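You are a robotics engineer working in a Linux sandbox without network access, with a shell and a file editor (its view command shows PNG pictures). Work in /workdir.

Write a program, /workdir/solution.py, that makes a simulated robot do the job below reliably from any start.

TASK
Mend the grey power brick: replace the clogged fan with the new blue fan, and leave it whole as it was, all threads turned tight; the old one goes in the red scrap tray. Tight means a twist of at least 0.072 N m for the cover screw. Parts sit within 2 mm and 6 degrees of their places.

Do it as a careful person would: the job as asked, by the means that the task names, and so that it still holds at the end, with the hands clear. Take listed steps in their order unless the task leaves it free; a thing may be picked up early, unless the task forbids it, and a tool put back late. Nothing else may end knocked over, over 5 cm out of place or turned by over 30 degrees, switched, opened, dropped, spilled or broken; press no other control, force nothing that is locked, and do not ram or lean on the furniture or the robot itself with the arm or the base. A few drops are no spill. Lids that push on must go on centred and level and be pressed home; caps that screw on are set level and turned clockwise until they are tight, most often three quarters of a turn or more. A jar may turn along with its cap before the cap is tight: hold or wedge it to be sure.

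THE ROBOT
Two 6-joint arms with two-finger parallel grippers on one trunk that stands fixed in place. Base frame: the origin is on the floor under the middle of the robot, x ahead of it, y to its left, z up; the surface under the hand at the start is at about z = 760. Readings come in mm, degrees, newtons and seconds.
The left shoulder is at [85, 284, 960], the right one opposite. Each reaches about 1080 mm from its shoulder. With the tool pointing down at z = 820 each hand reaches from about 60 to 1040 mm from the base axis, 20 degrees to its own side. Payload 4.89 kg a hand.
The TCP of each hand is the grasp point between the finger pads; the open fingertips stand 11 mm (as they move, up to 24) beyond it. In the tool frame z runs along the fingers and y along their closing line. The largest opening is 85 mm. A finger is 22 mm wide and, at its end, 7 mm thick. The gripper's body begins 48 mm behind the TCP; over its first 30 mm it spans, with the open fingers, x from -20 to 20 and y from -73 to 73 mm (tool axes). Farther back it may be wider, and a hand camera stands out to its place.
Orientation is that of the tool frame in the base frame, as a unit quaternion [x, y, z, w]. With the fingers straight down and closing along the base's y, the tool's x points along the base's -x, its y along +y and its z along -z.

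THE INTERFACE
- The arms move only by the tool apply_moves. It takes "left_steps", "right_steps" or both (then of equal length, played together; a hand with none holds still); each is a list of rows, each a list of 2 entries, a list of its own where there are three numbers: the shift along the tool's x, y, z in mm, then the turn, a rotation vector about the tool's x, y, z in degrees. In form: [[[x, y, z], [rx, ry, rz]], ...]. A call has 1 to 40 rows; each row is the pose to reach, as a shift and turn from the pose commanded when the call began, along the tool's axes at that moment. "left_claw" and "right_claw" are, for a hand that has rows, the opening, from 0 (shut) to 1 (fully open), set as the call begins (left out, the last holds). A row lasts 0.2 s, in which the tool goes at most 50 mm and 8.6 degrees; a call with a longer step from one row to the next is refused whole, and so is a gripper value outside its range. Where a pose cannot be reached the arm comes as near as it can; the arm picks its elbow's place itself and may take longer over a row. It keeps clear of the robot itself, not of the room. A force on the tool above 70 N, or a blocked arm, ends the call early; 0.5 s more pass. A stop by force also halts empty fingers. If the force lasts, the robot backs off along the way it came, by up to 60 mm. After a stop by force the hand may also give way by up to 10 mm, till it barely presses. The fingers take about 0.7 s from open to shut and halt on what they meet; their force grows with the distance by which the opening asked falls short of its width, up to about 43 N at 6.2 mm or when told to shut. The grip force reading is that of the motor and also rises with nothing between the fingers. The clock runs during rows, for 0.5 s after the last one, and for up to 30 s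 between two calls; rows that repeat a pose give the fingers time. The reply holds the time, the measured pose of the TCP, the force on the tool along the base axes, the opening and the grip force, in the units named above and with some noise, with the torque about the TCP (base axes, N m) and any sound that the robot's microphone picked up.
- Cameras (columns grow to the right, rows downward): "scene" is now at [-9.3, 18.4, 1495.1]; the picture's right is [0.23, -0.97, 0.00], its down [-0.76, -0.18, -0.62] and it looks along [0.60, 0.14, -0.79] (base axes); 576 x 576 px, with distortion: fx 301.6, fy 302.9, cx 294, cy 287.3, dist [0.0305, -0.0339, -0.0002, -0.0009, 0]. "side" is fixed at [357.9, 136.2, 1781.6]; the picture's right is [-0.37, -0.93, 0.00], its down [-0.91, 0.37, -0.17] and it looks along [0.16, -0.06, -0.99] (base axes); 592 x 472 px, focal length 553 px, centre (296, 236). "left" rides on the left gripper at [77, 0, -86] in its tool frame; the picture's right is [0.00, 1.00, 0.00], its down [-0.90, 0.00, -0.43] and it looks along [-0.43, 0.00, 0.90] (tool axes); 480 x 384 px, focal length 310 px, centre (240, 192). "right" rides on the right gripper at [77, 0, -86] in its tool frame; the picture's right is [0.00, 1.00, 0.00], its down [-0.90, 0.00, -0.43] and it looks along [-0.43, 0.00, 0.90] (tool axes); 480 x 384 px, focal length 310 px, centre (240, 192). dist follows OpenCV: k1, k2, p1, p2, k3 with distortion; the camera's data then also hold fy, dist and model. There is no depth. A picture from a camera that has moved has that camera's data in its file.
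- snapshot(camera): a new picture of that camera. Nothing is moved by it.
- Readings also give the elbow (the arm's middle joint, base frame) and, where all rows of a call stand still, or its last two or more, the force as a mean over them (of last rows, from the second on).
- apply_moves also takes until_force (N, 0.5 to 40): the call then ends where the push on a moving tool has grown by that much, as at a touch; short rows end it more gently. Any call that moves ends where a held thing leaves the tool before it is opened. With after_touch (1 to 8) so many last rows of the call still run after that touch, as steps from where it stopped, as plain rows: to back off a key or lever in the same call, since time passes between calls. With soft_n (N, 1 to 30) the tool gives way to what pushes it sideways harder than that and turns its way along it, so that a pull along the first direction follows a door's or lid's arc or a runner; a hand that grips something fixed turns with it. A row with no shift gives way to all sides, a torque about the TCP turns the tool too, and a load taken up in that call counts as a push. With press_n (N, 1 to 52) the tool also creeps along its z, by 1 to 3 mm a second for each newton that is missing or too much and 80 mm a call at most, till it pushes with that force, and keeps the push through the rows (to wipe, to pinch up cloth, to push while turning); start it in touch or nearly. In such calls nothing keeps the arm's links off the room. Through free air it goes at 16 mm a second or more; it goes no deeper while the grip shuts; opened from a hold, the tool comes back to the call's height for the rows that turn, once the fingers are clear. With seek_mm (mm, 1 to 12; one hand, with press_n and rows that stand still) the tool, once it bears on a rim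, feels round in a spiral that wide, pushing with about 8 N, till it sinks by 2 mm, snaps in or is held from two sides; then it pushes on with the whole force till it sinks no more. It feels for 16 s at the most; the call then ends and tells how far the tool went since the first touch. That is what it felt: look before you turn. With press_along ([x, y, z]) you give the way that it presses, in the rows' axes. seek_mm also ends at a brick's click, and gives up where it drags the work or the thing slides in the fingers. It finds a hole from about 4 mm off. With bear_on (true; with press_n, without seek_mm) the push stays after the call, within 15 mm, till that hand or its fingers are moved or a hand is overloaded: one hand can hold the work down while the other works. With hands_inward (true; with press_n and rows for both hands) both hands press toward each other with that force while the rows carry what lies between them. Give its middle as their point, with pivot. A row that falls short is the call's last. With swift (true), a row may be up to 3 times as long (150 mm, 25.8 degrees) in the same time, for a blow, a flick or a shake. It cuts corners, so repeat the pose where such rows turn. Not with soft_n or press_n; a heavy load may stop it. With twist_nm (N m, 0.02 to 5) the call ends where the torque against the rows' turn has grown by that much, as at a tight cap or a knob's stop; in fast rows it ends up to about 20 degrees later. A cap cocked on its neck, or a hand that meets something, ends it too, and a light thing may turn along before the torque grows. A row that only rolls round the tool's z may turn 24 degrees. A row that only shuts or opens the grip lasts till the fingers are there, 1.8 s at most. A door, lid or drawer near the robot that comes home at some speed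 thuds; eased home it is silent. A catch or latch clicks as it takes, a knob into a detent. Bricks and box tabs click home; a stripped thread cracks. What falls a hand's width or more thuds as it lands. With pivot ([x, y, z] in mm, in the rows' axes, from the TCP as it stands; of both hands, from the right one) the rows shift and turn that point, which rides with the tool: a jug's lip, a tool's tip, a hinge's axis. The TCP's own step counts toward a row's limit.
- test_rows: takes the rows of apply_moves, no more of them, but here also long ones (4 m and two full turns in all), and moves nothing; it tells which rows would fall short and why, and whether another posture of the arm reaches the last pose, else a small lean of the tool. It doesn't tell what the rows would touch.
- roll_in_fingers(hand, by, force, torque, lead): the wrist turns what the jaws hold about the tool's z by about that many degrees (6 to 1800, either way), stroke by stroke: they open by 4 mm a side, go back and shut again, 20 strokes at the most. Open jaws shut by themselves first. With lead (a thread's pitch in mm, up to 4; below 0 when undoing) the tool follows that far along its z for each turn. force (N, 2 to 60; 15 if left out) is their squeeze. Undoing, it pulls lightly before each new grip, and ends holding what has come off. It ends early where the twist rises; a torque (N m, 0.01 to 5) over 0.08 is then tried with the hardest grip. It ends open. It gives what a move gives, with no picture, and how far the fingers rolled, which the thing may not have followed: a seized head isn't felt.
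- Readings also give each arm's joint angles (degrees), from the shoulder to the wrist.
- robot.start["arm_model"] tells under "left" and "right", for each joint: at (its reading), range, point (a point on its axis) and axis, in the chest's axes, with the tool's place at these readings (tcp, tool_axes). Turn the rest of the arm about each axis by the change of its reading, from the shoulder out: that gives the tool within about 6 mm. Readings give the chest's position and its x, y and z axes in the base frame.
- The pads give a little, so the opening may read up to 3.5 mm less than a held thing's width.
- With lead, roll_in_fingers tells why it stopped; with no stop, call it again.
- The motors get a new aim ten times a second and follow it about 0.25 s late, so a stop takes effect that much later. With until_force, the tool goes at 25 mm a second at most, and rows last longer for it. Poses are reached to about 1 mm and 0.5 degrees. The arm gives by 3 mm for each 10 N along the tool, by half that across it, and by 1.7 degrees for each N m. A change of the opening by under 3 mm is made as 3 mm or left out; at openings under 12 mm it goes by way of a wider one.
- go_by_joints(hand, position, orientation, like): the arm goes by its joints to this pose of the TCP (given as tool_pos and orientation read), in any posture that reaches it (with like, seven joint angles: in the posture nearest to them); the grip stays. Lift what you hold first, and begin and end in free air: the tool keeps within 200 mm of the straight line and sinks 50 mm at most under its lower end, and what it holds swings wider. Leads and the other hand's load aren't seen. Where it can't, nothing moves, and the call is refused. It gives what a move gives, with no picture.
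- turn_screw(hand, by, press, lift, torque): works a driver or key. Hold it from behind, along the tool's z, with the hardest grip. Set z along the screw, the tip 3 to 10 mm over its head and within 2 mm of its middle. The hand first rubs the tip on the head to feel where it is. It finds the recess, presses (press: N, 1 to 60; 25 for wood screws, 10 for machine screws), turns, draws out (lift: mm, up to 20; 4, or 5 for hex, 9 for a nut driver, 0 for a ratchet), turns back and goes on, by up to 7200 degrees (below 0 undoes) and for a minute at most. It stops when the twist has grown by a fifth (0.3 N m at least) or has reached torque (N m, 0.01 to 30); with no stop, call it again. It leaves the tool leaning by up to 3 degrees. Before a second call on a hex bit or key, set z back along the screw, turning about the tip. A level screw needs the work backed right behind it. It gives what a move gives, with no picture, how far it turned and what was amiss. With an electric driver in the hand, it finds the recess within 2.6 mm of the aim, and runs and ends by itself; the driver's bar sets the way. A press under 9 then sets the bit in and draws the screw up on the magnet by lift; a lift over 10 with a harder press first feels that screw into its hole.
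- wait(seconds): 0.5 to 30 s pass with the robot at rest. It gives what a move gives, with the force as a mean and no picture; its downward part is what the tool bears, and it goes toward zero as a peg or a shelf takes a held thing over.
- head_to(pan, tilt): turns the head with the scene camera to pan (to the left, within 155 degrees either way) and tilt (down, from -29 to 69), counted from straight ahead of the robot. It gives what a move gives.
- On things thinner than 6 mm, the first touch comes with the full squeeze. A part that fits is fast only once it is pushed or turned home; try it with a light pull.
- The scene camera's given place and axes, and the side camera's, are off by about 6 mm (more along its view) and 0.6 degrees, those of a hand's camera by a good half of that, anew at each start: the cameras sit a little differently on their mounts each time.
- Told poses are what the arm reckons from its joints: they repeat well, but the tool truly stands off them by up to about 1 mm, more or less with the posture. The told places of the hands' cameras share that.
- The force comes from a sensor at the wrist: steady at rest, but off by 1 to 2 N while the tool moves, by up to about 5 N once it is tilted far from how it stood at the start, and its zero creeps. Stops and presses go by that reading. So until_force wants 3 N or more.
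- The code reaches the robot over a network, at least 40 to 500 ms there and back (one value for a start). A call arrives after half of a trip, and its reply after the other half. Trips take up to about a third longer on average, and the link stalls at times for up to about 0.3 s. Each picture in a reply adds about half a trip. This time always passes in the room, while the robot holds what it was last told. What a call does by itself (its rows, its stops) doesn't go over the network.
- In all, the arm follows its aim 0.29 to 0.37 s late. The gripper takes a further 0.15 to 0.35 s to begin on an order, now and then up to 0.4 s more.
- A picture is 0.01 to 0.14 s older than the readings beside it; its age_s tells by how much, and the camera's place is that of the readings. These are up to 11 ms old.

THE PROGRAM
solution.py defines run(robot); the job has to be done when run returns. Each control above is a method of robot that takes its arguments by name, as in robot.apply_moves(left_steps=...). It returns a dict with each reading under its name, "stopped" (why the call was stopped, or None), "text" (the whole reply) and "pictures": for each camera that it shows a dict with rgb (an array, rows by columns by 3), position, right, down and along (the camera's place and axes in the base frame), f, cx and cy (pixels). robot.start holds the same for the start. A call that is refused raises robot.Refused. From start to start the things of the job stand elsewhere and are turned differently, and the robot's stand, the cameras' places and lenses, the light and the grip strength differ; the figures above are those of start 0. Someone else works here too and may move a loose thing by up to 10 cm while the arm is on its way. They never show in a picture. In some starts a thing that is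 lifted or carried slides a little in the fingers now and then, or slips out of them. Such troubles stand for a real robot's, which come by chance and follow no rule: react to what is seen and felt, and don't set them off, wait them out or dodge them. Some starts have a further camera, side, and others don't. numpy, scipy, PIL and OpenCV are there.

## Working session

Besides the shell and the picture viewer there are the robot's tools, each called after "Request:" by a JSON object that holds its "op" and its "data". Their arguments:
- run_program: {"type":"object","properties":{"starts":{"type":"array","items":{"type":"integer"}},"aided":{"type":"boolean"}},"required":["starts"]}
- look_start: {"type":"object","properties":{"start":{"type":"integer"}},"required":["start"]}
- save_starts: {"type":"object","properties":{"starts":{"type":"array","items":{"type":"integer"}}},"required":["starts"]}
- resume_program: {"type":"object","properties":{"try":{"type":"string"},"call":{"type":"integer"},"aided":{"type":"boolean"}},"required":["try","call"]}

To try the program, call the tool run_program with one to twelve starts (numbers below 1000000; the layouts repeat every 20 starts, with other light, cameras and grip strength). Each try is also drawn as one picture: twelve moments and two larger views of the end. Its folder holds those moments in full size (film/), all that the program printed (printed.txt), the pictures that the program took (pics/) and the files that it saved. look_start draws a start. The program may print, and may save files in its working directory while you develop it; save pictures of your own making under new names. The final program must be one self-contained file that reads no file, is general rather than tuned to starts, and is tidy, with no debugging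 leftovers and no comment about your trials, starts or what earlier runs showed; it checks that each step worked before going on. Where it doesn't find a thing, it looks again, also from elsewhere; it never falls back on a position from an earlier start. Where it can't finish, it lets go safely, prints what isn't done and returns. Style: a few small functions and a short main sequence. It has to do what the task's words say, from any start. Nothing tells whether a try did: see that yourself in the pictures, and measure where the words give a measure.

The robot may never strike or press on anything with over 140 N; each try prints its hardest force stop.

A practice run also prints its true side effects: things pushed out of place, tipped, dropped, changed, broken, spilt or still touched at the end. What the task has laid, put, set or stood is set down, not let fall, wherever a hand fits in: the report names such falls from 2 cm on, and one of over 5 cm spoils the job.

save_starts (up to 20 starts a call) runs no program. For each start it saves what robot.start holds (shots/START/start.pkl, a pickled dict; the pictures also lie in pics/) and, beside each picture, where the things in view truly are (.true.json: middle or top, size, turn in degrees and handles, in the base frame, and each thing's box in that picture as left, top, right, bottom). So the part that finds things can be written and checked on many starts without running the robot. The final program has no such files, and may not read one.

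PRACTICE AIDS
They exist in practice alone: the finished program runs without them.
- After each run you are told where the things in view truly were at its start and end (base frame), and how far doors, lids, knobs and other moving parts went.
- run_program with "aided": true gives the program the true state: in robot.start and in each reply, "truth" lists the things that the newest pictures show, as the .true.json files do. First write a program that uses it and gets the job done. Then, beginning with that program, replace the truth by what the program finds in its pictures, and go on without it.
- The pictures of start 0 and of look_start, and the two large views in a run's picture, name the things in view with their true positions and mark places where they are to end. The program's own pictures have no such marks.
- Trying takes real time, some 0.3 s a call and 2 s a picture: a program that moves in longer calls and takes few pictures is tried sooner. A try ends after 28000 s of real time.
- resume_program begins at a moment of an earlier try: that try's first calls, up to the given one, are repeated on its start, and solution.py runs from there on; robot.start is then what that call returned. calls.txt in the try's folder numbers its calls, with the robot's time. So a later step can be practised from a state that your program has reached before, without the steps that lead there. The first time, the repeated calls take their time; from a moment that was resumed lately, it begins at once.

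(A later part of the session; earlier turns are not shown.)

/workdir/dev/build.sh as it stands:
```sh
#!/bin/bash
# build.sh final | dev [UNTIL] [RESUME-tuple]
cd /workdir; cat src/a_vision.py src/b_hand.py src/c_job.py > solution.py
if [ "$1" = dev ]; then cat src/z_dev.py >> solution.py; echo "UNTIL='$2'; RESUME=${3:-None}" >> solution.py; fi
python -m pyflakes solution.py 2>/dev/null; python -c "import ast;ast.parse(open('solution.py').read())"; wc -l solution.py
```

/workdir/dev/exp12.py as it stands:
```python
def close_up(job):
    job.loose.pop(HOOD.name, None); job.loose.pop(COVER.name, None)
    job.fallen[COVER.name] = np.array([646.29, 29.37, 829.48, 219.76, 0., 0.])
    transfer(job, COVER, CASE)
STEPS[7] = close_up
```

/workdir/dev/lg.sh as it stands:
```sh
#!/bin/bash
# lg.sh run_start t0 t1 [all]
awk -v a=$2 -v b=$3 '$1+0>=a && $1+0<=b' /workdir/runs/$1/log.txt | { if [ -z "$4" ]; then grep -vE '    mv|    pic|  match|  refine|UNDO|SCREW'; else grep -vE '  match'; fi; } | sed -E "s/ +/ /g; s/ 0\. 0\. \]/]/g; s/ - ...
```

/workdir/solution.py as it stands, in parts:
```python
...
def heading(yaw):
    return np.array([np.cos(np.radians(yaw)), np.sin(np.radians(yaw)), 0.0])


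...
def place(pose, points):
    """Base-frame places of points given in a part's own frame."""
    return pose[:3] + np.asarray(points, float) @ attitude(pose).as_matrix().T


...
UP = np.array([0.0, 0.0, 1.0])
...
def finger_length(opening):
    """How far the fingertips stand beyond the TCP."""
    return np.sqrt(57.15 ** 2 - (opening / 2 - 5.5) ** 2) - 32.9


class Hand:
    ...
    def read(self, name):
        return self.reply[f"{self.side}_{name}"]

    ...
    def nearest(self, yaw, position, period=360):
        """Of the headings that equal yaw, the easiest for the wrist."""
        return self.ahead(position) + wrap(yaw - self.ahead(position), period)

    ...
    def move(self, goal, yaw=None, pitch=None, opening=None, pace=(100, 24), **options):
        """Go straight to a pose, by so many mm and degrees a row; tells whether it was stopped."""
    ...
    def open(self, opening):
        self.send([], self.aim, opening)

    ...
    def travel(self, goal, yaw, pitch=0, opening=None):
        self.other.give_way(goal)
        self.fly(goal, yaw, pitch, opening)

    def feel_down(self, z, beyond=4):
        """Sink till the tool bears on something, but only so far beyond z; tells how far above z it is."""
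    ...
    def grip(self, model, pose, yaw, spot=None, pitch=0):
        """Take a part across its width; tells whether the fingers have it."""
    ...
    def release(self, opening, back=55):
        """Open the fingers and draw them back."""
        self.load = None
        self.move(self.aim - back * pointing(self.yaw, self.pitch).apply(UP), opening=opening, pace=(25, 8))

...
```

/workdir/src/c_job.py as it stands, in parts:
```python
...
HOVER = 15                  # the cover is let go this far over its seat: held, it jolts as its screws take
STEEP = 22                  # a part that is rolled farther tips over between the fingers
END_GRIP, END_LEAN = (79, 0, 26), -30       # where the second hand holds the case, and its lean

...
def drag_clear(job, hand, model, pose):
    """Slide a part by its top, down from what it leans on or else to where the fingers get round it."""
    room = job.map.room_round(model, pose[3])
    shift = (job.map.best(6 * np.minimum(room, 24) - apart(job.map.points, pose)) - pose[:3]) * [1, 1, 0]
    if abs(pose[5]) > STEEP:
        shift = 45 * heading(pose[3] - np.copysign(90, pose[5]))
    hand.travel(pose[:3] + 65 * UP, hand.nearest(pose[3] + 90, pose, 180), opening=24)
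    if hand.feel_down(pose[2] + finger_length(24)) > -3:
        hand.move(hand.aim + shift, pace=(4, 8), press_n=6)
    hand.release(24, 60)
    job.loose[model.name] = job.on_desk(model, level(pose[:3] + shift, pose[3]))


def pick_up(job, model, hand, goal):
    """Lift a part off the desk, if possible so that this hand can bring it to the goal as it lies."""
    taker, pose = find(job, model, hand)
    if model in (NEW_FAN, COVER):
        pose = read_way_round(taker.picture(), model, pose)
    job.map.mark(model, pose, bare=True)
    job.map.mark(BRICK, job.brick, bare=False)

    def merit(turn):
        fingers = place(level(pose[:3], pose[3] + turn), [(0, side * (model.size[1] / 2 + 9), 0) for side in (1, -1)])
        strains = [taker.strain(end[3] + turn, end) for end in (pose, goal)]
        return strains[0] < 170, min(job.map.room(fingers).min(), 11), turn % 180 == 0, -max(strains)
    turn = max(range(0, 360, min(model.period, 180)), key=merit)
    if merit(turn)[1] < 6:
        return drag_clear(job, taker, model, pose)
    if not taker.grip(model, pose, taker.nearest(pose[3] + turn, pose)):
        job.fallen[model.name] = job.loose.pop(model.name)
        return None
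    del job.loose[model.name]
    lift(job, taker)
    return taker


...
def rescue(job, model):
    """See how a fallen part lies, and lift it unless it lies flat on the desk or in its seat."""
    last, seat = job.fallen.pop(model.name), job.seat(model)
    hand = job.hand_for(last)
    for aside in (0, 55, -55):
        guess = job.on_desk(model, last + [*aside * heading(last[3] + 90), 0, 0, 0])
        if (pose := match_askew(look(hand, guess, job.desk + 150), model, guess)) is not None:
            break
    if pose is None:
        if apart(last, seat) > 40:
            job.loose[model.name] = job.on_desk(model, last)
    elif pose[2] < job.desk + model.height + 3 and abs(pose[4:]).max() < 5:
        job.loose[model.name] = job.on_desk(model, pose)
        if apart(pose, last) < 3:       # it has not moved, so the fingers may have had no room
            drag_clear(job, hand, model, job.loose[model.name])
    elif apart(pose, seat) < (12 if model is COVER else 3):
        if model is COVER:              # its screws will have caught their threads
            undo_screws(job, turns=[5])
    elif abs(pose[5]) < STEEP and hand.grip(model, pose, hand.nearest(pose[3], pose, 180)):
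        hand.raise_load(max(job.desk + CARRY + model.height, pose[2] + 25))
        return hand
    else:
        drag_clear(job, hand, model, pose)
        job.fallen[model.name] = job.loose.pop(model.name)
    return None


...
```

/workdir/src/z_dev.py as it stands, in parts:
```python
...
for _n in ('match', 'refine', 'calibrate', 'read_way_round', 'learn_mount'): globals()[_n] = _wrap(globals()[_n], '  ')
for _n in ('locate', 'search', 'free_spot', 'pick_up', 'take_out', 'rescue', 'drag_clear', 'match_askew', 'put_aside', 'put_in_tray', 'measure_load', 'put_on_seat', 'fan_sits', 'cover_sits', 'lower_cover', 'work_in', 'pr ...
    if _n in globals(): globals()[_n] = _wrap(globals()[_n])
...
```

```bash
cd /workdir && python - <<'E'
s=open('src/c_job.py').read()
s=s.replace('''    """Slide a part by its top, down from what it leans on or else to where the fingers get round it."""''','''    """Slide a part by its top to where the fingers get round it."""''')
s=s.replace('''    if abs(pose[5]) > STEEP:
        shift = 45 * heading(pose[3] - np.copysign(90, pose[5]))
''','')
s=s.replace('''STEEP = 22                  # a part that is rolled farther tips over between the fingers
''','')
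s=s.replace('''def pick_up(''','''def push_flat(hand, model, pose):
    """Push a part by its raised side off what it leans on."""
    side = np.sign(pose[5])
    uphill = side * heading(pose[3] + 90)
    spot = place(pose, (0, side * model.size[1] / 2, -model.height / 2)) + 11 * uphill
    hand.travel(spot + 65 * UP, hand.nearest(pose[3] + 90, pose, 180), opening=24)
    hand.feel_down(spot[2] + finger_length(24), beyond=0)
    hand.move(hand.aim - 50 * uphill, pace=(4, 8), until_force=15)
    hand.release(24, 60)


def pick_up(''')
s=s.replace('''    elif abs(pose[5]) < STEEP and hand.grip(model, pose, hand.nearest(pose[3], pose, 180)):
''','''    elif abs(pose[5]) > 22:             # it would tip over between the fingers
        push_flat(hand, model, pose)
        job.fallen[model.name] = pose
    elif hand.grip(model, pose, hand.nearest(pose[3], pose, 180)):
''')
open('src/c_job.py','w').write(s)
s=open('src/z_dev.py').read()
open('src/z_dev.py','w').write(s.replace("'drag_clear', ","'drag_clear', 'push_flat', "))
E
dev/build.sh dev tighten_screws "('064_start9','close_up')"; echo "EXP='/workdir/dev/exp12.py'" >> solution.py
```

```text
1265 solution.py
```

Request:
{"op": "resume_program", "data": {"try": "064_start9", "call": 333, "aided": true}}

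```text
start 9: the program ran to its end; ended at 792 s after 52 calls; force stops 0; side effects: none; picture: runs/067_start9/film.png
truly, at the start (base frame, mm): grey power brick middle [634.0, 10.0, 777.0], turned -141.0 degrees; new blue fan middle [456.0, -27.0, 765.0], turned -103.0 degrees; brick cover middle [634.0, 10.0, 797.0], turned -141.0 degrees; cover screw middle [681.0, 73.0, 799.0], turned -141.0 degrees; cover screw middle [706.0, 42.0, 799.0], turned -141.0 degrees; scrap top [404.0, -150.0, 764.0], turned -101.0 degrees; cleaning cloth middle [553.0, -343.0, 761.0], its own corners [[540.0, -229.0, 761.0], [442.0, -352.0, 761.0], [563.0, -452.0, 761.0], [661.0, -330.0, 761.0]], 100% lying open; laptop lid middle [878.0, -237.0, 881.0], turned to 108.1 degrees (shut 0.0, open 125.0); pen middle [647.0, -435.0, 765.0], turned -127.0 degrees; stapler arm middle [749.0, -454.0, 801.0], turned to -0.0 degrees (shut 0.0, open 9.0); laptop power button middle [726.0, -161.0, 769.0], slid to -0.0 (shut 0.0, open 2.0); stapler middle [750.0, -452.0, 776.0], turned -123.0 degrees; red scrap tray middle [404.0, -150.0, 771.0], turned -101.0 degrees; cross screwdriver middle [593.0, 139.0, 775.0], turned -104.0 degrees; laptop middle [885.0, -92.0, 768.0], turned 177.0 degrees
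truly, at the end (base frame, mm): grey power brick middle [624.0, 22.0, 777.0], turned -132.0 degrees; new blue fan middle [601.0, -4.0, 795.0], turned -132.0 degrees; brick cover middle [624.0, 22.0, 797.0], turned -132.0 degrees; air hood middle [606.0, 1.0, 799.0], turned -132.0 degrees; cover screw middle [660.0, 92.0, 802.0], turned 48.0 degrees; cover screw middle [690.0, 65.0, 802.0], turned 85.0 degrees; cover screw middle [559.0, -21.0, 802.0], turned 82.0 degrees; cover screw middle [588.0, -48.0, 802.0], turned 88.0 degrees; clogged fan middle [405.0, -149.0, 769.0], turned 168.0 degrees; scrap top [404.0, -150.0, 764.0], turned -101.0 degrees; cross screwdriver middle [588.0, 142.0, 775.0], turned -138.0 degrees; laptop power button middle [726.0, -161.0, 769.0], slid to -0.0 (shut 0.0, open 2.0); laptop lid middle [878.0, -237.0, 881.0], turned to 108.1 degrees (shut 0.0, open 125.0); laptop middle [885.0, -92.0, 768.0], turned 177.0 degrees; parts dish middle [902.0, 103.0, 770.0], turned -135.0 degrees; red scrap tray middle [404.0, -150.0, 771.0], turned -101.0 degrees
truly, parts that move: laptop lid turns from 0 (shut) to 125 (open) degrees: 108.1 at the start, 108.1 to 108.1 on the way, 108.1 at the end; stapler arm turns from 0 (shut) to 9 (open) degrees: -0 at the start, -0 to -0 on the way, -0 at the end; laptop power button slides from 0 (shut) to 2 (open) mm: -0 at the start, -0 to -0 on the way, -0 at the end; kitchen scale tare button slides from 0 (shut) to 2 (open) mm: -0 at the start, -0 to -0 on the way, -0 at the end
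resume (104.40000000000009, '/workdir/runs/064_start9/log.txt')
done 787.5 real 105
```

```bash
cd /workdir && W=170 dev/lg.sh 067_start9 708 730 all| grep -E "mv|grip |drag|feel" | head -8; grep -E "drag_clear|push_flat|askew| grip|put_|undo_s" runs/067_start9/log.txt | sed -E 's/ +/ /g' | cut -c1-140 | head -16
```

```text
 710.7 #6 mv l 3 {swift: 1} [625.3, 53.9, 908.9] j7 -28.5 F [0.4, 0.7, -1.3] Tz 0.02 op 85.2 gf 0.0 
 715.4 #8 mv l 3 {swift: 1, claw: 0.282} [648.4, 33.5, 871.1] j7 -36.7 F [0.8, 1.3, -0.5] Tz 0.02 op 24.0 gf 0.2 
 717.8 #9 mv l 7 {until_force: 8} [649.0, 33.5, 836.4] j7 -36.5 F [0.9, 1.2, -0.7] Tz 0.01 op 24.0 gf 0.0 
 719.9 #10 mv l 6 {until_force: 4} [649.2, 33.3, 830.7] j7 -36.5 F [0.7, 1.0, -1.2] Tz 0.02 op 24.0 gf 0.0 
 719.9 #10 feel_down (left 830.52) {beyond: 0} -> 0.18
 723.4 #11 mv l 13 {until_force: 15} [623.0, 77.2, 829.9] j7 -39.3 F [0.6, 1.4, -1.3] Tz 0.0 op 24.0 gf 0.1 
 725.2 #12 mv l 4 {claw: 0.282} [623.4, 77.1, 890.2] j7 -39.4 F [0.1, 1.0, -0.6] Tz 0.01 op 24.0 gf 0.0 
 727.5 #13 mv l 2 {claw: 1.0} [641.0, 46.5, 909.1] j7 -37.3 F [0.7, 1.4, -1.3] Tz 0.0 op 85.2 gf 0.0 
 702.5 #3 match_askew (cover [646.29 29.37 780.52 219.76 0. 0. ]) -> None
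 707.2 #5 match_askew (cover [681.47 -12.91 780.52 219.76 0. 0. ]) -> None
 710.7 #7 match_askew (cover [611.11 71.65 780.52 219.76 0. 0. ]) -> [629.26 66.72 792.65 210.99 -0.12 46.89]
 725.2 #12 push_flat (left cover [629.26 66.72 792.65 210.99 -0.12 46.89]) -> None
 727.5 #14 match_askew (cover [629.26 66.72 780.52 210.99 0. 0. ]) -> [609.44 101.4 780.47 218.96 -0.08 -0.06]
 755.0 #26 drag_clear (left cover [609.42 101.19 780.52 218.98 0. 0. ]) -> None
 768.6 #34 grip (left cover [529.45 48.04 780.52 218.73 0. 0. ] 38.73) -> True
 787.5 #50 put_on_seat (left) -> True
```

```bash
cd /workdir && cat > dev/fd.sh <<'E'
#!/bin/bash
# forced-drop summary: fd.sh RUN
cd /workdir; for d in runs/$1_*; do echo "== ${d#*start}: $(grep -E 'FORCED|TRANSFERRED' $d/log.txt | sed -E 's/ +/ /g; s/#[0-9]+ //; s/\.[0-9] FORCED/ F/; s/^ ?[0-9.]+ TRANSFERRED [a-z ]+/ok/; s/\.//g' | tr '\n' ';') $(tail -1 $d/printed.txt | cut -c1-80)"; done
E
chmod +x dev/fd.sh; dev/build.sh dev tighten_screws; echo "EXP='/workdir/dev/exp11.py'" >> solution.py
```

```text
1265 solution.py
```

Request:
{"op": "run_program", "data": {"starts": [0,2,4,6,8,11,13,14,16,18], "aided": true}}

```text
start 0: the program ran to its end; ended at 608 s after 327 calls; force stops 0; side effects: none; picture: runs/068_start0/film.png
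truly, at the start (base frame, mm): grey power brick middle [759.0, 216.0, 777.0], turned -137.0 degrees; new blue fan middle [681.0, 106.0, 765.0], turned 23.0 degrees; brick cover middle [759.0, 216.0, 797.0], turned -137.0 degrees; cover screw middle [801.0, 282.0, 799.0], turned -137.0 degrees; cover screw middle [828.0, 253.0, 799.0], turned -137.0 degrees; cover screw middle [690.0, 178.0, 799.0], turned -137.0 degrees; cover screw middle [718.0, 149.0, 799.0], turned -137.0 degrees; scrap top [387.0, -52.0, 764.0], turned -138.0 degrees; laptop power button middle [726.0, -90.0, 769.0], slid to -0.0 (shut 0.0, open 2.0); red scrap tray middle [387.0, -52.0, 771.0], turned -138.0 degrees; cleaning cloth middle [553.0, -272.0, 761.0], its own corners [[540.0, -159.0, 761.0], [442.0, -281.0, 761.0], [563.0, -382.0, 761.0], [661.0, -259.0, 761.0]], 100% lying open; cross screwdriver middle [563.0, 175.0, 775.0], turned -149.0 degrees; laptop lid middle [878.0, -166.0, 881.0], turned to 108.1 degrees (shut 0.0, open 125.0); pen middle [647.0, -364.0, 765.0], turned -127.0 degrees; stapler arm middle [749.0, -383.0, 801.0], turned to -0.0 degrees (shut 0.0, open 9.0); laptop middle [885.0, -21.0, 768.0], turned 177.0 degrees
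truly, at the end (base frame, mm): grey power brick middle [761.0, 214.0, 777.0], turned -137.0 degrees; new blue fan middle [735.0, 190.0, 795.0], turned 44.0 degrees; brick cover middle [761.0, 214.0, 797.0], turned -137.0 degrees; cover screw middle [802.0, 281.0, 802.0], turned 80.0 degrees; cover screw middle [830.0, 251.0, 802.0], turned 54.0 degrees; cover screw middle [692.0, 176.0, 802.0], turned 45.0 degrees; cover screw middle [719.0, 147.0, 802.0], turned 44.0 degrees; clogged fan middle [386.0, -50.0, 769.0], turned 134.0 degrees; scrap top [387.0, -52.0, 764.0], turned -138.0 degrees; parts dish middle [902.0, 173.0, 770.0], turned -135.0 degrees; cross screwdriver middle [563.0, 175.0, 775.0], turned -149.0 degrees; laptop middle [885.0, -21.0, 768.0], turned 177.0 degrees; laptop lid middle [878.0, -166.0, 881.0], turned to 108.1 degrees (shut 0.0, open 125.0); kitchen scale tare button middle [438.0, -756.0, 719.0], slid to -0.0 (shut 0.0, open 2.0); base cover middle [1147.0, 241.0, 800.0], turned -138.0 degrees
truly, parts that move: laptop power button slides from 0 (shut) to 2 (open) mm: -0 at the start, -0 to -0 on the way, -0 at the end; laptop lid turns from 0 (shut) to 125 (open) degrees: 108.1 at the start, 108.1 to 108.1 on the way, 108.1 at the end; stapler arm turns from 0 (shut) to 9 (open) degrees: -0 at the start, -0 to -0 on the way, -0 at the end; kitchen scale tare button slides from 0 (shut) to 2 (open) mm: -0 at the start, -0 to -0 on the way, -0 at the end; blower rotor turns from 0 (shut) to 360 (open) degrees: -0 at the start, -0 to -0 on the way, -0 at the end
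done 604.5 real 813

start 2: the program ran to its end; ended at 837 s after 445 calls; force stops 0; side effects: none; picture: runs/068_start2/film.png
truly, at the start (base frame, mm): grey power brick middle [867.0, 87.0, 777.0], turned -92.0 degrees; new blue fan middle [773.0, -10.0, 765.0], turned -68.0 degrees; brick cover middle [867.0, 87.0, 797.0], turned -92.0 degrees; cover screw middle [850.0, 164.0, 799.0], turned -92.0 degrees; cover screw middle [890.0, 163.0, 799.0], turned -92.0 degrees; cover screw middle [844.0, 12.0, 799.0], turned -92.0 degrees; cover screw middle [884.0, 11.0, 799.0], turned -92.0 degrees; scrap top [772.0, -166.0, 764.0], turned -103.0 degrees; cross screwdriver middle [761.0, 152.0, 775.0], turned -79.0 degrees; red scrap tray middle [772.0, -166.0, 771.0], turned -103.0 degrees
truly, at the end (base frame, mm): grey power brick middle [852.0, 97.0, 777.0], turned -93.0 degrees; new blue fan middle [849.0, 63.0, 795.0], turned -93.0 degrees; brick cover middle [768.0, 186.0, 770.0], turned -84.0 degrees; air hood middle [850.0, 70.0, 799.0], turned -93.0 degrees; cover screw middle [740.0, 259.0, 773.0], turned 132.0 degrees; cover screw middle [780.0, 263.0, 773.0], turned 132.0 degrees; cover screw middle [756.0, 109.0, 773.0], turned 96.0 degrees; cover screw middle [796.0, 113.0, 773.0], turned 167.0 degrees; clogged fan middle [779.0, -166.0, 769.0], turned 168.0 degrees; scrap top [772.0, -166.0, 764.0], turned -103.0 degrees; cross screwdriver middle [729.0, 157.0, 775.0], turned -78.0 degrees; parts dish middle [1015.0, 360.0, 770.0], turned -90.0 degrees
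truly, parts that move: laptop lid turns from 0 (shut) to 125 (open) degrees: 108.1 at the start, 108.1 to 108.1 on the way, 108.1 at the end; laptop power button slides from 0 (shut) to 2 (open) mm: -0 at the start, -0 to -0 on the way, -0 at the end
FAILED in close_up 834.1 Trouble('the cover could not be put in place')

start 4: the program ran to its end; ended at 734 s after 384 calls; force stops 0; side effects: none; picture: runs/068_start4/film.png
truly, at the start (base frame, mm): grey power brick middle [865.0, 138.0, 777.0], turned -101.0 degrees; new blue fan middle [851.0, -44.0, 765.0], turned 31.0 degrees; brick cover middle [865.0, 138.0, 797.0], turned -101.0 degrees; cover screw middle [860.0, 216.0, 799.0], turned -101.0 degrees; cover screw middle [899.0, 209.0, 799.0], turned -101.0 degrees; cover screw middle [832.0, 67.0, 799.0], turned -101.0 degrees; cover screw middle [871.0, 60.0, 799.0], turned -101.0 degrees; scrap top [793.0, -221.0, 764.0], turned -70.0 degrees; cross screwdriver middle [733.0, -28.0, 775.0], turned -96.0 degrees; red scrap tray middle [793.0, -221.0, 771.0], turned -70.0 degrees
truly, at the end (base frame, mm): grey power brick middle [866.0, 135.0, 777.0], turned -100.0 degrees; new blue fan middle [860.0, 100.0, 795.0], turned -100.0 degrees; brick cover middle [866.0, 135.0, 797.0], turned -100.0 degrees; cover screw middle [860.0, 213.0, 802.0], turned 102.0 degrees; cover screw middle [899.0, 206.0, 802.0], turned 105.0 degrees; cover screw middle [833.0, 64.0, 802.0], turned 107.0 degrees; cover screw middle [872.0, 57.0, 802.0], turned 105.0 degrees; clogged fan middle [792.0, -221.0, 769.0], turned -158.0 degrees; scrap top [793.0, -221.0, 764.0], turned -70.0 degrees; parts dish middle [1015.0, 260.0, 770.0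], turned -90.0 degrees; cross screwdriver middle [733.0, -28.0, 775.0], turned -96.0 degrees; laptop middle [1141.0, 111.0, 768.0], turned -138.0 degrees; laptop lid middle [1238.0, 3.0, 881.0], turned to 108.1 degrees (shut 0.0, open 125.0)
truly, parts that move: laptop lid turns from 0 (shut) to 125 (open) degrees: 108.1 at the start, 108.1 to 108.1 on the way, 108.1 at the end; blower rotor turns from 0 (shut) to 360 (open) degrees: -0 at the start, -0 to -0 on the way, -0 at the end; laptop power button slides from 0 (shut) to 2 (open) mm: -0 at the start, -0 to -0 on the way, -0 at the end
done 729.9 real 880

start 6: the program ran to its end; ended at 833 s after 340 calls; force stops 1, the hardest at 70 N; side effects: none; picture: runs/068_start6/film.png
truly, at the start (base frame, mm): grey power brick middle [766.0, 213.0, 777.0], turned -135.0 degrees; new blue fan middle [562.0, 24.0, 765.0], turned 148.0 degrees; brick cover middle [766.0, 213.0, 797.0], turned -135.0 degrees; cover screw middle [806.0, 281.0, 799.0], turned -135.0 degrees; cover screw middle [834.0, 253.0, 799.0], turned -135.0 degrees; cover screw middle [698.0, 174.0, 799.0], turned -135.0 degrees; cover screw middle [726.0, 146.0, 799.0], turned -135.0 degrees; scrap top [444.0, -111.0, 764.0], turned -101.0 degrees; red scrap tray middle [444.0, -111.0, 771.0], turned -101.0 degrees; laptop power button middle [761.0, -126.0, 769.0], slid to -0.0 (shut 0.0, open 2.0); cleaning cloth middle [588.0, -308.0, 761.0], its own corners [[576.0, -194.0, 761.0], [477.0, -317.0, 761.0], [598.0, -417.0, 761.0], [697.0, -294.0, 761.0]], 100% lying open; cross screwdriver middle [593.0, 150.0, 775.0], turned -138.0 degrees; laptop lid middle [913.0, -202.0, 881.0], turned to 108.1 degrees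 (shut 0.0, open 125.0); pen middle [682.0, -399.0, 765.0], turned -127.0 degrees
truly, at the end (base frame, mm): 
truly, parts that move: laptop power button slides from 0 (shut) to 2 (open) mm: -0 at the start, -0 to -0 on the way, -0 at the end; laptop lid turns from 0 (shut) to 125 (open) degrees: 108.1 at the start, 108.1 to 108.1 on the way, 108.1 at the end; kitchen scale tare button slides from 0 (shut) to 2 (open) mm: -0 at the start, -0 to -0 on the way, -0 at the end; blower rotor turns from 0 (shut) to 360 (open) degrees: -0 at the start, -0 to -0 on the way, -0 at the end
FAILED in fit_new_fan 829.1 Trouble('the new fan could not be put in place')

start 8: the program ran to its end; ended at 949 s after 475 calls; force stops 0; side effects: none; picture: runs/068_start8/film.png
truly, at the start (base frame, mm): grey power brick middle [697.0, 204.0, 777.0], turned -155.0 degrees; new blue fan middle [558.0, 110.0, 765.0], turned -110.0 degrees; brick cover middle [697.0, 204.0, 797.0], turned -155.0 degrees; cover screw middle [757.0, 254.0, 799.0], turned -155.0 degrees; cover screw middle [774.0, 218.0, 799.0], turned -155.0 degrees; cover screw middle [620.0, 189.0, 799.0], turned -155.0 degrees; cover screw middle [637.0, 153.0, 799.0], turned -155.0 degrees; scrap top [459.0, 33.0, 764.0], turned -36.0 degrees; red scrap tray middle [459.0, 33.0, 771.0], turned -36.0 degrees; cross screwdriver middle [548.0, 196.0, 775.0], turned -132.0 degrees; cleaning cloth middle [588.0, -237.0, 761.0], its own corners [[576.0, -123.0, 761.0], [477.0, -246.0, 761.0], [598.0, -347.0, 761.0], [697.0, -224.0, 761.0]], 100% lying open
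truly, at the end (base frame, mm): grey power brick middle [697.0, 202.0, 777.0], turned -154.0 degrees; new blue fan middle [666.0, 187.0, 795.0], turned -154.0 degrees; brick cover middle [683.0, 272.0, 787.0], turned -148.0 degrees; cover screw middle [756.0, 297.0, 774.0], turned -3.0 degrees; cover screw middle [736.0, 330.0, 773.0], turned -5.0 degrees; cover screw middle [624.0, 221.0, 773.0], turned -1.0 degrees; cover screw middle [646.0, 244.0, 763.0], turned 132.0 degrees; clogged fan middle [458.0, 32.0, 769.0], turned -126.0 degrees; scrap top [459.0, 33.0, 764.0], turned -36.0 degrees; cleaning cloth middle [588.0, -237.0, 761.0], its own corners [[576.0, -123.0, 761.0], [477.0, -246.0, 761.0], [598.0, -347.0, 761.0], [697.0, -224.0, 761.0]], 100% lying open; pen middle [682.0, -329.0, 765.0], turned -127.0 degrees; stapler arm middle [784.0, -348.0, 801.0], turned to -0.0 degrees (shut 0.0, open 9.0); stapler middle [785.0, -346.0, 776.0], turned -123.0 degrees; laptop lid middle [913.0, -131.0, 881.0], turned to 108.1 degrees (shut 0.0, open 125.0); red scrap tray middle [459.0, 33.0, 771.0], turned -36.0 degrees; kitchen scale tare button middle [473.0, -721.0, 719.0], slid to -0.0 (shut 0.0, open 2.0)
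truly, parts that move: kitchen scale tare button slides from 0 (shut) to 2 (open) mm: -0 at the start, -0 to -0 on the way, -0 at the end; laptop lid turns from 0 (shut) to 125 (open) degrees: 108.1 at the start, 108.1 to 108.1 on the way, 108.1 at the end; laptop power button slides from 0 (shut) to 2 (open) mm: -0 at the start, -0 to -0 on the way, -0 at the end; blower rotor turns from 0 (shut) to 360 (open) degrees: -0 at the start, -0 to -0 on the way, -0 at the end; stapler arm turns from 0 (shut) to 9 (open) degrees: -0 at the start, -0 to -0 on the way, -0 at the end
FAILED in close_up 944.9 Trouble('the power brick is not to be seen')

start 11: the program ran to its end; ended at 838 s after 454 calls; force stops 0; side effects: none; picture: runs/068_start11/film.png
truly, at the start (base frame, mm): grey power brick middle [786.0, 51.0, 777.0], turned -145.0 degrees; new blue fan middle [643.0, -73.0, 765.0], turned -79.0 degrees; brick cover middle [786.0, 51.0, 797.0], turned -145.0 degrees; cover screw middle [712.0, 24.0, 799.0], turned -145.0 degrees; cover screw middle [735.0, -8.0, 799.0], turned -145.0 degrees; scrap top [523.0, -166.0, 764.0], turned -169.0 degrees; cross screwdriver middle [596.0, 59.0, 775.0], turned -127.0 degrees; cleaning cloth middle [623.0, -414.0, 761.0], its own corners [[611.0, -300.0, 761.0], [513.0, -423.0, 761.0], [633.0, -523.0, 761.0], [732.0, -401.0, 761.0]], 100% lying open; laptop power button middle [796.0, -232.0, 769.0], slid to -0.0 (shut 0.0, open 2.0); laptop lid middle [948.0, -308.0, 881.0], turned to 108.1 degrees (shut 0.0, open 125.0); red scrap tray middle [523.0, -166.0, 771.0], turned -169.0 degrees; pen middle [718.0, -506.0, 765.0], turned -127.0 degrees; stapler arm middle [819.0, -524.0, 801.0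], turned to -0.0 degrees (shut 0.0, open 9.0); stapler middle [820.0, -523.0, 776.0], turned -123.0 degrees
truly, at the end (base frame, mm): grey power brick middle [788.0, 50.0, 777.0], turned -145.0 degrees; new blue fan middle [707.0, -20.0, 780.0], turned -152.0 degrees; brick cover middle [787.0, 175.0, 770.0], turned -145.0 degrees; air hood middle [883.0, 319.0, 765.0], turned -145.0 degrees; clogged fan middle [522.0, -165.0, 769.0], turned 12.0 degrees; scrap top [523.0, -166.0, 764.0], turned -169.0 degrees; red scrap tray middle [523.0, -166.0, 771.0], turned -169.0 degrees; cross screwdriver middle [596.0, 59.0, 775.0], turned -127.0 degrees; cleaning cloth middle [623.0, -414.0, 761.0], its own corners [[611.0, -300.0, 761.0], [513.0, -423.0, 761.0], [633.0, -523.0, 761.0], [732.0, -401.0, 761.0]], 100% lying open
truly, parts that move: laptop power button slides from 0 (shut) to 2 (open) mm: -0 at the start, -0 to -0 on the way, -0 at the end; laptop lid turns from 0 (shut) to 125 (open) degrees: 108.1 at the start, 108.1 to 108.1 on the way, 108.1 at the end; stapler arm turns from 0 (shut) to 9 (open) degrees: -0 at the start, -0 to -0 on the way, -0 at the end
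FAILED in fit_new_fan 835.1 Trouble('the new fan could not be put in place')

start 13: the program ran to its end; ended at 700 s after 385 calls; force stops 0; side effects: none; picture: runs/068_start13/film.png
truly, at the start (base frame, mm): grey power brick middle [850.0, 194.0, 777.0], turned -100.0 degrees; new blue fan middle [879.0, -49.0, 765.0], turned 88.0 degrees; brick cover middle [850.0, 194.0, 797.0], turned -100.0 degrees; cover screw middle [883.0, 265.0, 799.0], turned -100.0 degrees; scrap top [790.0, -270.0, 764.0], turned -96.0 degrees; yellow cloth middle [847.0, 586.0, 774.0], its own corners [[859.0, 657.0, 761.0], [808.0, 590.0, 761.0], [843.0, 458.0, 761.0], [931.0, 655.0, 761.0]], 26% lying open; cross screwdriver middle [783.0, -57.0, 775.0], turned -110.0 degrees; red scrap tray middle [790.0, -270.0, 771.0], turned -96.0 degrees
truly, at the end (base frame, mm): grey power brick middle [852.0, 190.0, 777.0], turned -99.0 degrees; new blue fan middle [847.0, 155.0, 795.0], turned -99.0 degrees; brick cover middle [852.0, 190.0, 797.0], turned -99.0 degrees; cover screw middle [844.0, 268.0, 802.0], turned 108.0 degrees; cover screw middle [883.0, 262.0, 802.0], turned 108.0 degrees; cover screw middle [821.0, 118.0, 802.0], turned 110.0 degrees; cover screw middle [860.0, 111.0, 802.0], turned 95.0 degrees; clogged fan middle [790.0, -268.0, 769.0], turned 174.0 degrees; scrap top [790.0, -270.0, 764.0], turned -96.0 degrees; parts dish middle [1015.0, 260.0, 770.0], turned -90.0 degrees; cross screwdriver middle [764.0, -47.0, 775.0], turned -123.0 degrees; laptop middle [1141.0, 111.0, 768.0], turned -138.0 degrees; laptop lid middle [1238.0, 3.0, 881.0], turned to 108.1 degrees (shut 0.0, open 125.0)
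truly, parts that move: laptop lid turns from 0 (shut) to 125 (open) degrees: 108.1 at the start, 108.1 to 108.1 on the way, 108.1 at the end; blower rotor turns from 0 (shut) to 360 (open) degrees: -0 at the start, -0 to -0 on the way, -0 at the end; laptop power button slides from 0 (shut) to 2 (open) mm: -0 at the start, -0 to -0 on the way, -0 at the end
done 697.2 real 872

start 14: the program ran to its end; ended at 759 s after 419 calls; force stops 0; side effects: none; picture: runs/068_start14/film.png
truly, at the start (base frame, mm): grey power brick middle [706.0, 53.0, 777.0], turned -138.0 degrees; new blue fan middle [579.0, -47.0, 765.0], turned 113.0 degrees; brick cover middle [706.0, 53.0, 797.0], turned -138.0 degrees; cover screw middle [750.0, 118.0, 799.0], turned -138.0 degrees; cover screw middle [776.0, 88.0, 799.0], turned -138.0 degrees; cover screw middle [636.0, 18.0, 799.0], turned -138.0 degrees; cover screw middle [662.0, -12.0, 799.0], turned -138.0 degrees; scrap top [438.0, -80.0, 764.0], turned 125.0 degrees; cleaning cloth middle [623.0, -343.0, 761.0], its own corners [[611.0, -229.0, 761.0], [513.0, -352.0, 761.0], [633.0, -453.0, 761.0], [732.0, -330.0, 761.0]], 100% lying open; cross screwdriver middle [623.0, 115.0, 775.0], turned -149.0 degrees; laptop power button middle [796.0, -161.0, 769.0], slid to -0.0 (shut 0.0, open 2.0); red scrap tray middle [438.0, -80.0, 771.0], turned 125.0 degrees; pen middle [718.0, -435.0, 765.0], turned -127.0 degrees; laptop lid middle [948.0, -237.0, 881.0], turned to 108.1 degrees (shut 0.0, open 125.0); stapler arm middle [819.0, -454.0, 801.0], turned to -0.0 degrees (shut 0.0, open 9.0); stapler middle [820.0, -453.0, 776.0], turned -123.0 degrees
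truly, at the end (base frame, mm): grey power brick middle [705.0, 50.0, 777.0], turned -139.0 degrees; new blue fan middle [679.0, 27.0, 795.0], turned -139.0 degrees; brick cover middle [705.0, 50.0, 797.0], turned -139.0 degrees; cover screw middle [749.0, 116.0, 802.0], turned 67.0 degrees; cover screw middle [776.0, 86.0, 802.0], turned 55.0 degrees; cover screw middle [635.0, 15.0, 802.0], turned 78.0 degrees; cover screw middle [662.0, -15.0, 802.0], turned 77.0 degrees; clogged fan middle [438.0, -81.0, 769.0], turned -146.0 degrees; scrap top [438.0, -80.0, 764.0], turned 125.0 degrees; cross screwdriver middle [623.0, 115.0, 775.0], turned -149.0 degrees; laptop power button middle [796.0, -161.0, 769.0], slid to -0.0 (shut 0.0, open 2.0); laptop lid middle [948.0, -237.0, 881.0], turned to 108.1 degrees (shut 0.0, open 125.0); laptop middle [956.0, -92.0, 768.0], turned 177.0 degrees; parts dish middle [972.0, 103.0, 770.0], turned -135.0 degrees; red scrap tray middle [438.0, -80.0, 771.0], turned 125.0 degrees
truly, parts that move: laptop power button slides from 0 (shut) to 2 (open) mm: -0 at the start, -0 to -0 on the way, -0 at the end; laptop lid turns from 0 (shut) to 125 (open) degrees: 108.1 at the start, 108.1 to 108.1 on the way, 108.1 at the end; stapler arm turns from 0 (shut) to 9 (open) degrees: -0 at the start, -0 to -0 on the way, -0 at the end; blower rotor turns from 0 (shut) to 360 (open) degrees: -0 at the start, -0 to -0 on the way, -0 at the end
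done 756.0 real 1074

start 16: the program ran to its end; ended at 997 s after 495 calls; force stops 0; side effects: gb cover on the floor; gb screw1 on the floor; gb screw2 on the floor; gb screw3 on the floor; gb screw4 on the floor; picture: runs/068_start16/film.png
truly, at the start (base frame, mm): grey power brick middle [767.0, 108.0, 777.0], turned -121.0 degrees; new blue fan middle [657.0, -23.0, 765.0], turned 98.0 degrees; brick cover middle [767.0, 108.0, 797.0], turned -121.0 degrees; cover screw middle [790.0, 183.0, 799.0], turned -121.0 degrees; cover screw middle [711.0, 53.0, 799.0], turned -121.0 degrees; cover screw middle [745.0, 32.0, 799.0], turned -121.0 degrees; scrap top [462.0, -152.0, 764.0], turned -143.0 degrees; red scrap tray middle [462.0, -152.0, 771.0], turned -143.0 degrees; cleaning cloth middle [623.0, -343.0, 761.0], its own corners [[611.0, -229.0, 761.0], [513.0, -352.0, 761.0], [634.0, -452.0, 761.0], [732.0, -330.0, 761.0]], 100% lying open; cross screwdriver middle [574.0, 103.0, 775.0], turned -138.0 degrees; laptop power button middle [796.0, -161.0, 769.0], slid to -0.0 (shut 0.0, open 2.0); pen middle [718.0, -435.0, 765.0], turned -127.0 degrees; laptop lid middle [948.0, -237.0, 881.0], turned to 108.1 degrees (shut 0.0, open 125.0)
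truly, at the end (base frame, mm): grey power brick middle [737.0, 223.0, 777.0], turned -91.0 degrees; new blue fan middle [736.0, 188.0, 795.0], turned -91.0 degrees; brick cover middle [628.0, 580.0, 14.0], turned -81.0 degrees; air hood middle [736.0, 195.0, 799.0], turned -91.0 degrees; clogged fan middle [459.0, -150.0, 769.0], turned 128.0 degrees; scrap top [462.0, -152.0, 764.0], turned -143.0 degrees; cleaning cloth middle [623.0, -343.0, 761.0], its own corners [[611.0, -229.0, 761.0], [513.0, -352.0, 761.0], [634.0, -452.0, 761.0], [732.0, -330.0, 761.0]], 100% lying open; pen middle [718.0, -435.0, 765.0], turned -127.0 degrees; stapler arm middle [820.0, -454.0, 801.0], turned to -0.0 degrees (shut 0.0, open 9.0); stapler middle [820.0, -452.0, 776.0], turned -123.0 degrees; red scrap tray middle [462.0, -152.0, 771.0], turned -143.0 degrees; laptop power button middle [796.0, -161.0, 769.0], slid to -0.0 (shut 0.0, open 2.0); laptop lid middle [948.0, -237.0, 881.0], turned to 108.1 degrees (shut 0.0, open 125.0)
truly, parts that move: laptop power button slides from 0 (shut) to 2 (open) mm: -0 at the start, -0 to -0 on the way, -0 at the end; laptop lid turns from 0 (shut) to 125 (open) degrees: 108.1 at the start, 108.1 to 108.1 on the way, 108.1 at the end; stapler arm turns from 0 (shut) to 9 (open) degrees: -0 at the start, -0 to -0 on the way, -0 at the end; blower rotor turns from 0 (shut) to 360 (open) degrees: -0 at the start, -0 to -0 on the way, -0 at the end
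FAILED in close_up 993.0 Trouble('the cover is not to be seen')

start 18: the program ran to its end; ended at 666 s after 362 calls; force stops 0; side effects: none; picture: runs/068_start18/film.png
truly, at the start (base frame, mm): grey power brick middle [796.0, 149.0, 777.0], turned -156.0 degrees; new blue fan middle [655.0, 54.0, 765.0], turned 150.0 degrees; brick cover middle [796.0, 149.0, 797.0], turned -156.0 degrees; cover screw middle [718.0, 136.0, 799.0], turned -156.0 degrees; cover screw middle [735.0, 100.0, 799.0], turned -156.0 degrees; scrap top [528.0, -102.0, 764.0], turned 146.0 degrees; red scrap tray middle [528.0, -102.0, 771.0], turned 146.0 degrees; cleaning cloth middle [623.0, -343.0, 761.0], its own corners [[611.0, -229.0, 761.0], [513.0, -352.0, 761.0], [633.0, -453.0, 761.0], [732.0, -330.0, 761.0]], 100% lying open; laptop power button middle [796.0, -161.0, 769.0], slid to -0.0 (shut 0.0, open 2.0); cross screwdriver middle [607.0, 113.0, 775.0], turned -134.0 degrees; pen middle [718.0, -435.0, 765.0], turned -127.0 degrees; laptop lid middle [948.0, -237.0, 881.0], turned to 108.1 degrees (shut 0.0, open 125.0); stapler arm middle [819.0, -454.0, 801.0], turned to -0.0 degrees (shut 0.0, open 9.0)
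truly, at the end (base frame, mm): grey power brick middle [799.0, 148.0, 777.0], turned -156.0 degrees; new blue fan middle [767.0, 134.0, 795.0], turned -156.0 degrees; brick cover middle [799.0, 148.0, 797.0], turned -156.0 degrees; cover screw middle [860.0, 198.0, 802.0], turned 68.0 degrees; cover screw middle [876.0, 161.0, 802.0], turned 64.0 degrees; cover screw middle [721.0, 135.0, 802.0], turned 61.0 degrees; cover screw middle [738.0, 99.0, 802.0], turned 54.0 degrees; clogged fan middle [529.0, -103.0, 769.0], turned -123.0 degrees; scrap top [528.0, -102.0, 764.0], turned 146.0 degrees; parts dish middle [972.0, 103.0, 770.0], turned -135.0 degrees; cross screwdriver middle [607.0, 113.0, 775.0], turned -134.0 degrees; laptop middle [956.0, -92.0, 768.0], turned 177.0 degrees; laptop lid middle [948.0, -237.0, 881.0], turned to 108.1 degrees (shut 0.0, open 125.0)
truly, parts that move: laptop power button slides from 0 (shut) to 2 (open) mm: -0 at the start, -0 to -0 on the way, -0 at the end; laptop lid turns from 0 (shut) to 125 (open) degrees: 108.1 at the start, 108.1 to 108.1 on the way, 108.1 at the end; stapler arm turns from 0 (shut) to 9 (open) degrees: -0 at the start, -0 to -0 on the way, -0 at the end; blower rotor turns from 0 (shut) to 360 (open) degrees: -0 at the start, -0 to -0 on the way, -0 at the end
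done 662.5 real 810
```

```bash
cd /workdir; dev/fd.sh 068
```

```text
== 0: ok23; 337 F fan hood at [36 -0 50] 0; 339 F still held;ok56; 380 F clogged fan at [35 -0 46] 0; 382 F still held;ok38; 419 F new fan at [105 18 57] 114;ok83; 493 F fan hood at [-169 -9 37] 0;ok59; 555 F cover at [-42 -76 69] 0;ok66; done 604.5 real 813
== 11: ok24; 342 F fan hood at [36 0 62] 0;ok104; 438 F clogged fan at [147 7 58] -41;ok86; 524 F new fan at [87 5 58] 21; FAILED in fit_new_fan 835.1 Trouble('the new fan could not be put in place')
== 13: ok23; 328 F fan hood at [37 0 50] 0; 330 F still held;ok53; 378 F clogged fan at [36 -0 51] 0;ok126; 509 F new fan at [126 -40 58] -58;ok118; 606 F fan hood at [-169 -6 36] 0;ok76;ok29; done 697.2 real 872
== 14:  293 F cover at [ 0 0 65] 0;ok115;ok48; 463 F clogged fan at [36 -0 58] 0;ok64;ok33; 552 F fan hood at [126 110 37] 0;ok60; 620 F cover at [-0 -0 69] 0;ok158; done 756.0 real 1074
== 16:  312 F cover at [-107 -23 69] -40;ok63; 401 F fan hood at [ 177 -103 65] 0;ok93; 476 F clogged fan at [221 -74 57] -60;ok69; 539 F new fan at [171 -31 39] -142;ok78; 612 F fan hood at [182 63 28] -1;ok75; 691 F cover at [-79 -17 69] -30; FAILED in close_up 993.0 Trouble('the cover is not to be seen')
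== 18: ok23;ok47; 366 F clogged fan at [204 65 59] -79;ok87; 469 F new fan at [172 27 58] -44;ok96; 540 F fan hood at [127 118 47] 0;ok74; 614 F cover at [ -30 -105 40] 0;ok62; done 662.5 real 810
== 2: ok24; 354 F fan hood at [36 -0 45] 0; 356 F still held;ok54; 410 F clogged fan at [ 55 -122 58] 0;ok99; 504 F new fan at [ 54 -18 58] 6;ok109; 603 F fan hood at [-301 9 27] 0;ok72; 680 F cover at [-60 1 69] 20; FAILED in close_up 834.1 Trouble('the cover could not be put in place')
== 4: ok25; 338 F fan hood at [37 0 58] 0;ok101; 438 F clogged fan at [35 0 55] 0;ok128; 569 F new fan at [177 16 39] 131;ok97; 648 F fan hood at [-187 -25 46] 0;ok71;ok26; done 729.9 real 880
== 6: ok26; 424 F fan hood at [36 -1 49] 0; 426 F still held;ok63; 474 F clogged fan at [36 -0 51] 0;ok80; 560 F new fan at [90 -3 60] -17; FAILED in fit_new_fan 829.1 Trouble('the new fan could not be put in place')
== 8:  312 F cover at [-69 -84 69] 0;ok57; 384 F fan hood at [36 -0 65] 0;ok103; 477 F clogged fan at [36 -0 52] 0;ok69; 544 F new fan at [166 23 58] 45;ok80; 618 F fan hood at [ 61 111 56] 0;ok61; 683 F cover at [-18 -21 69] 0; FAILED in close_up 944.9 Trouble('the power brick is not to be seen')
```

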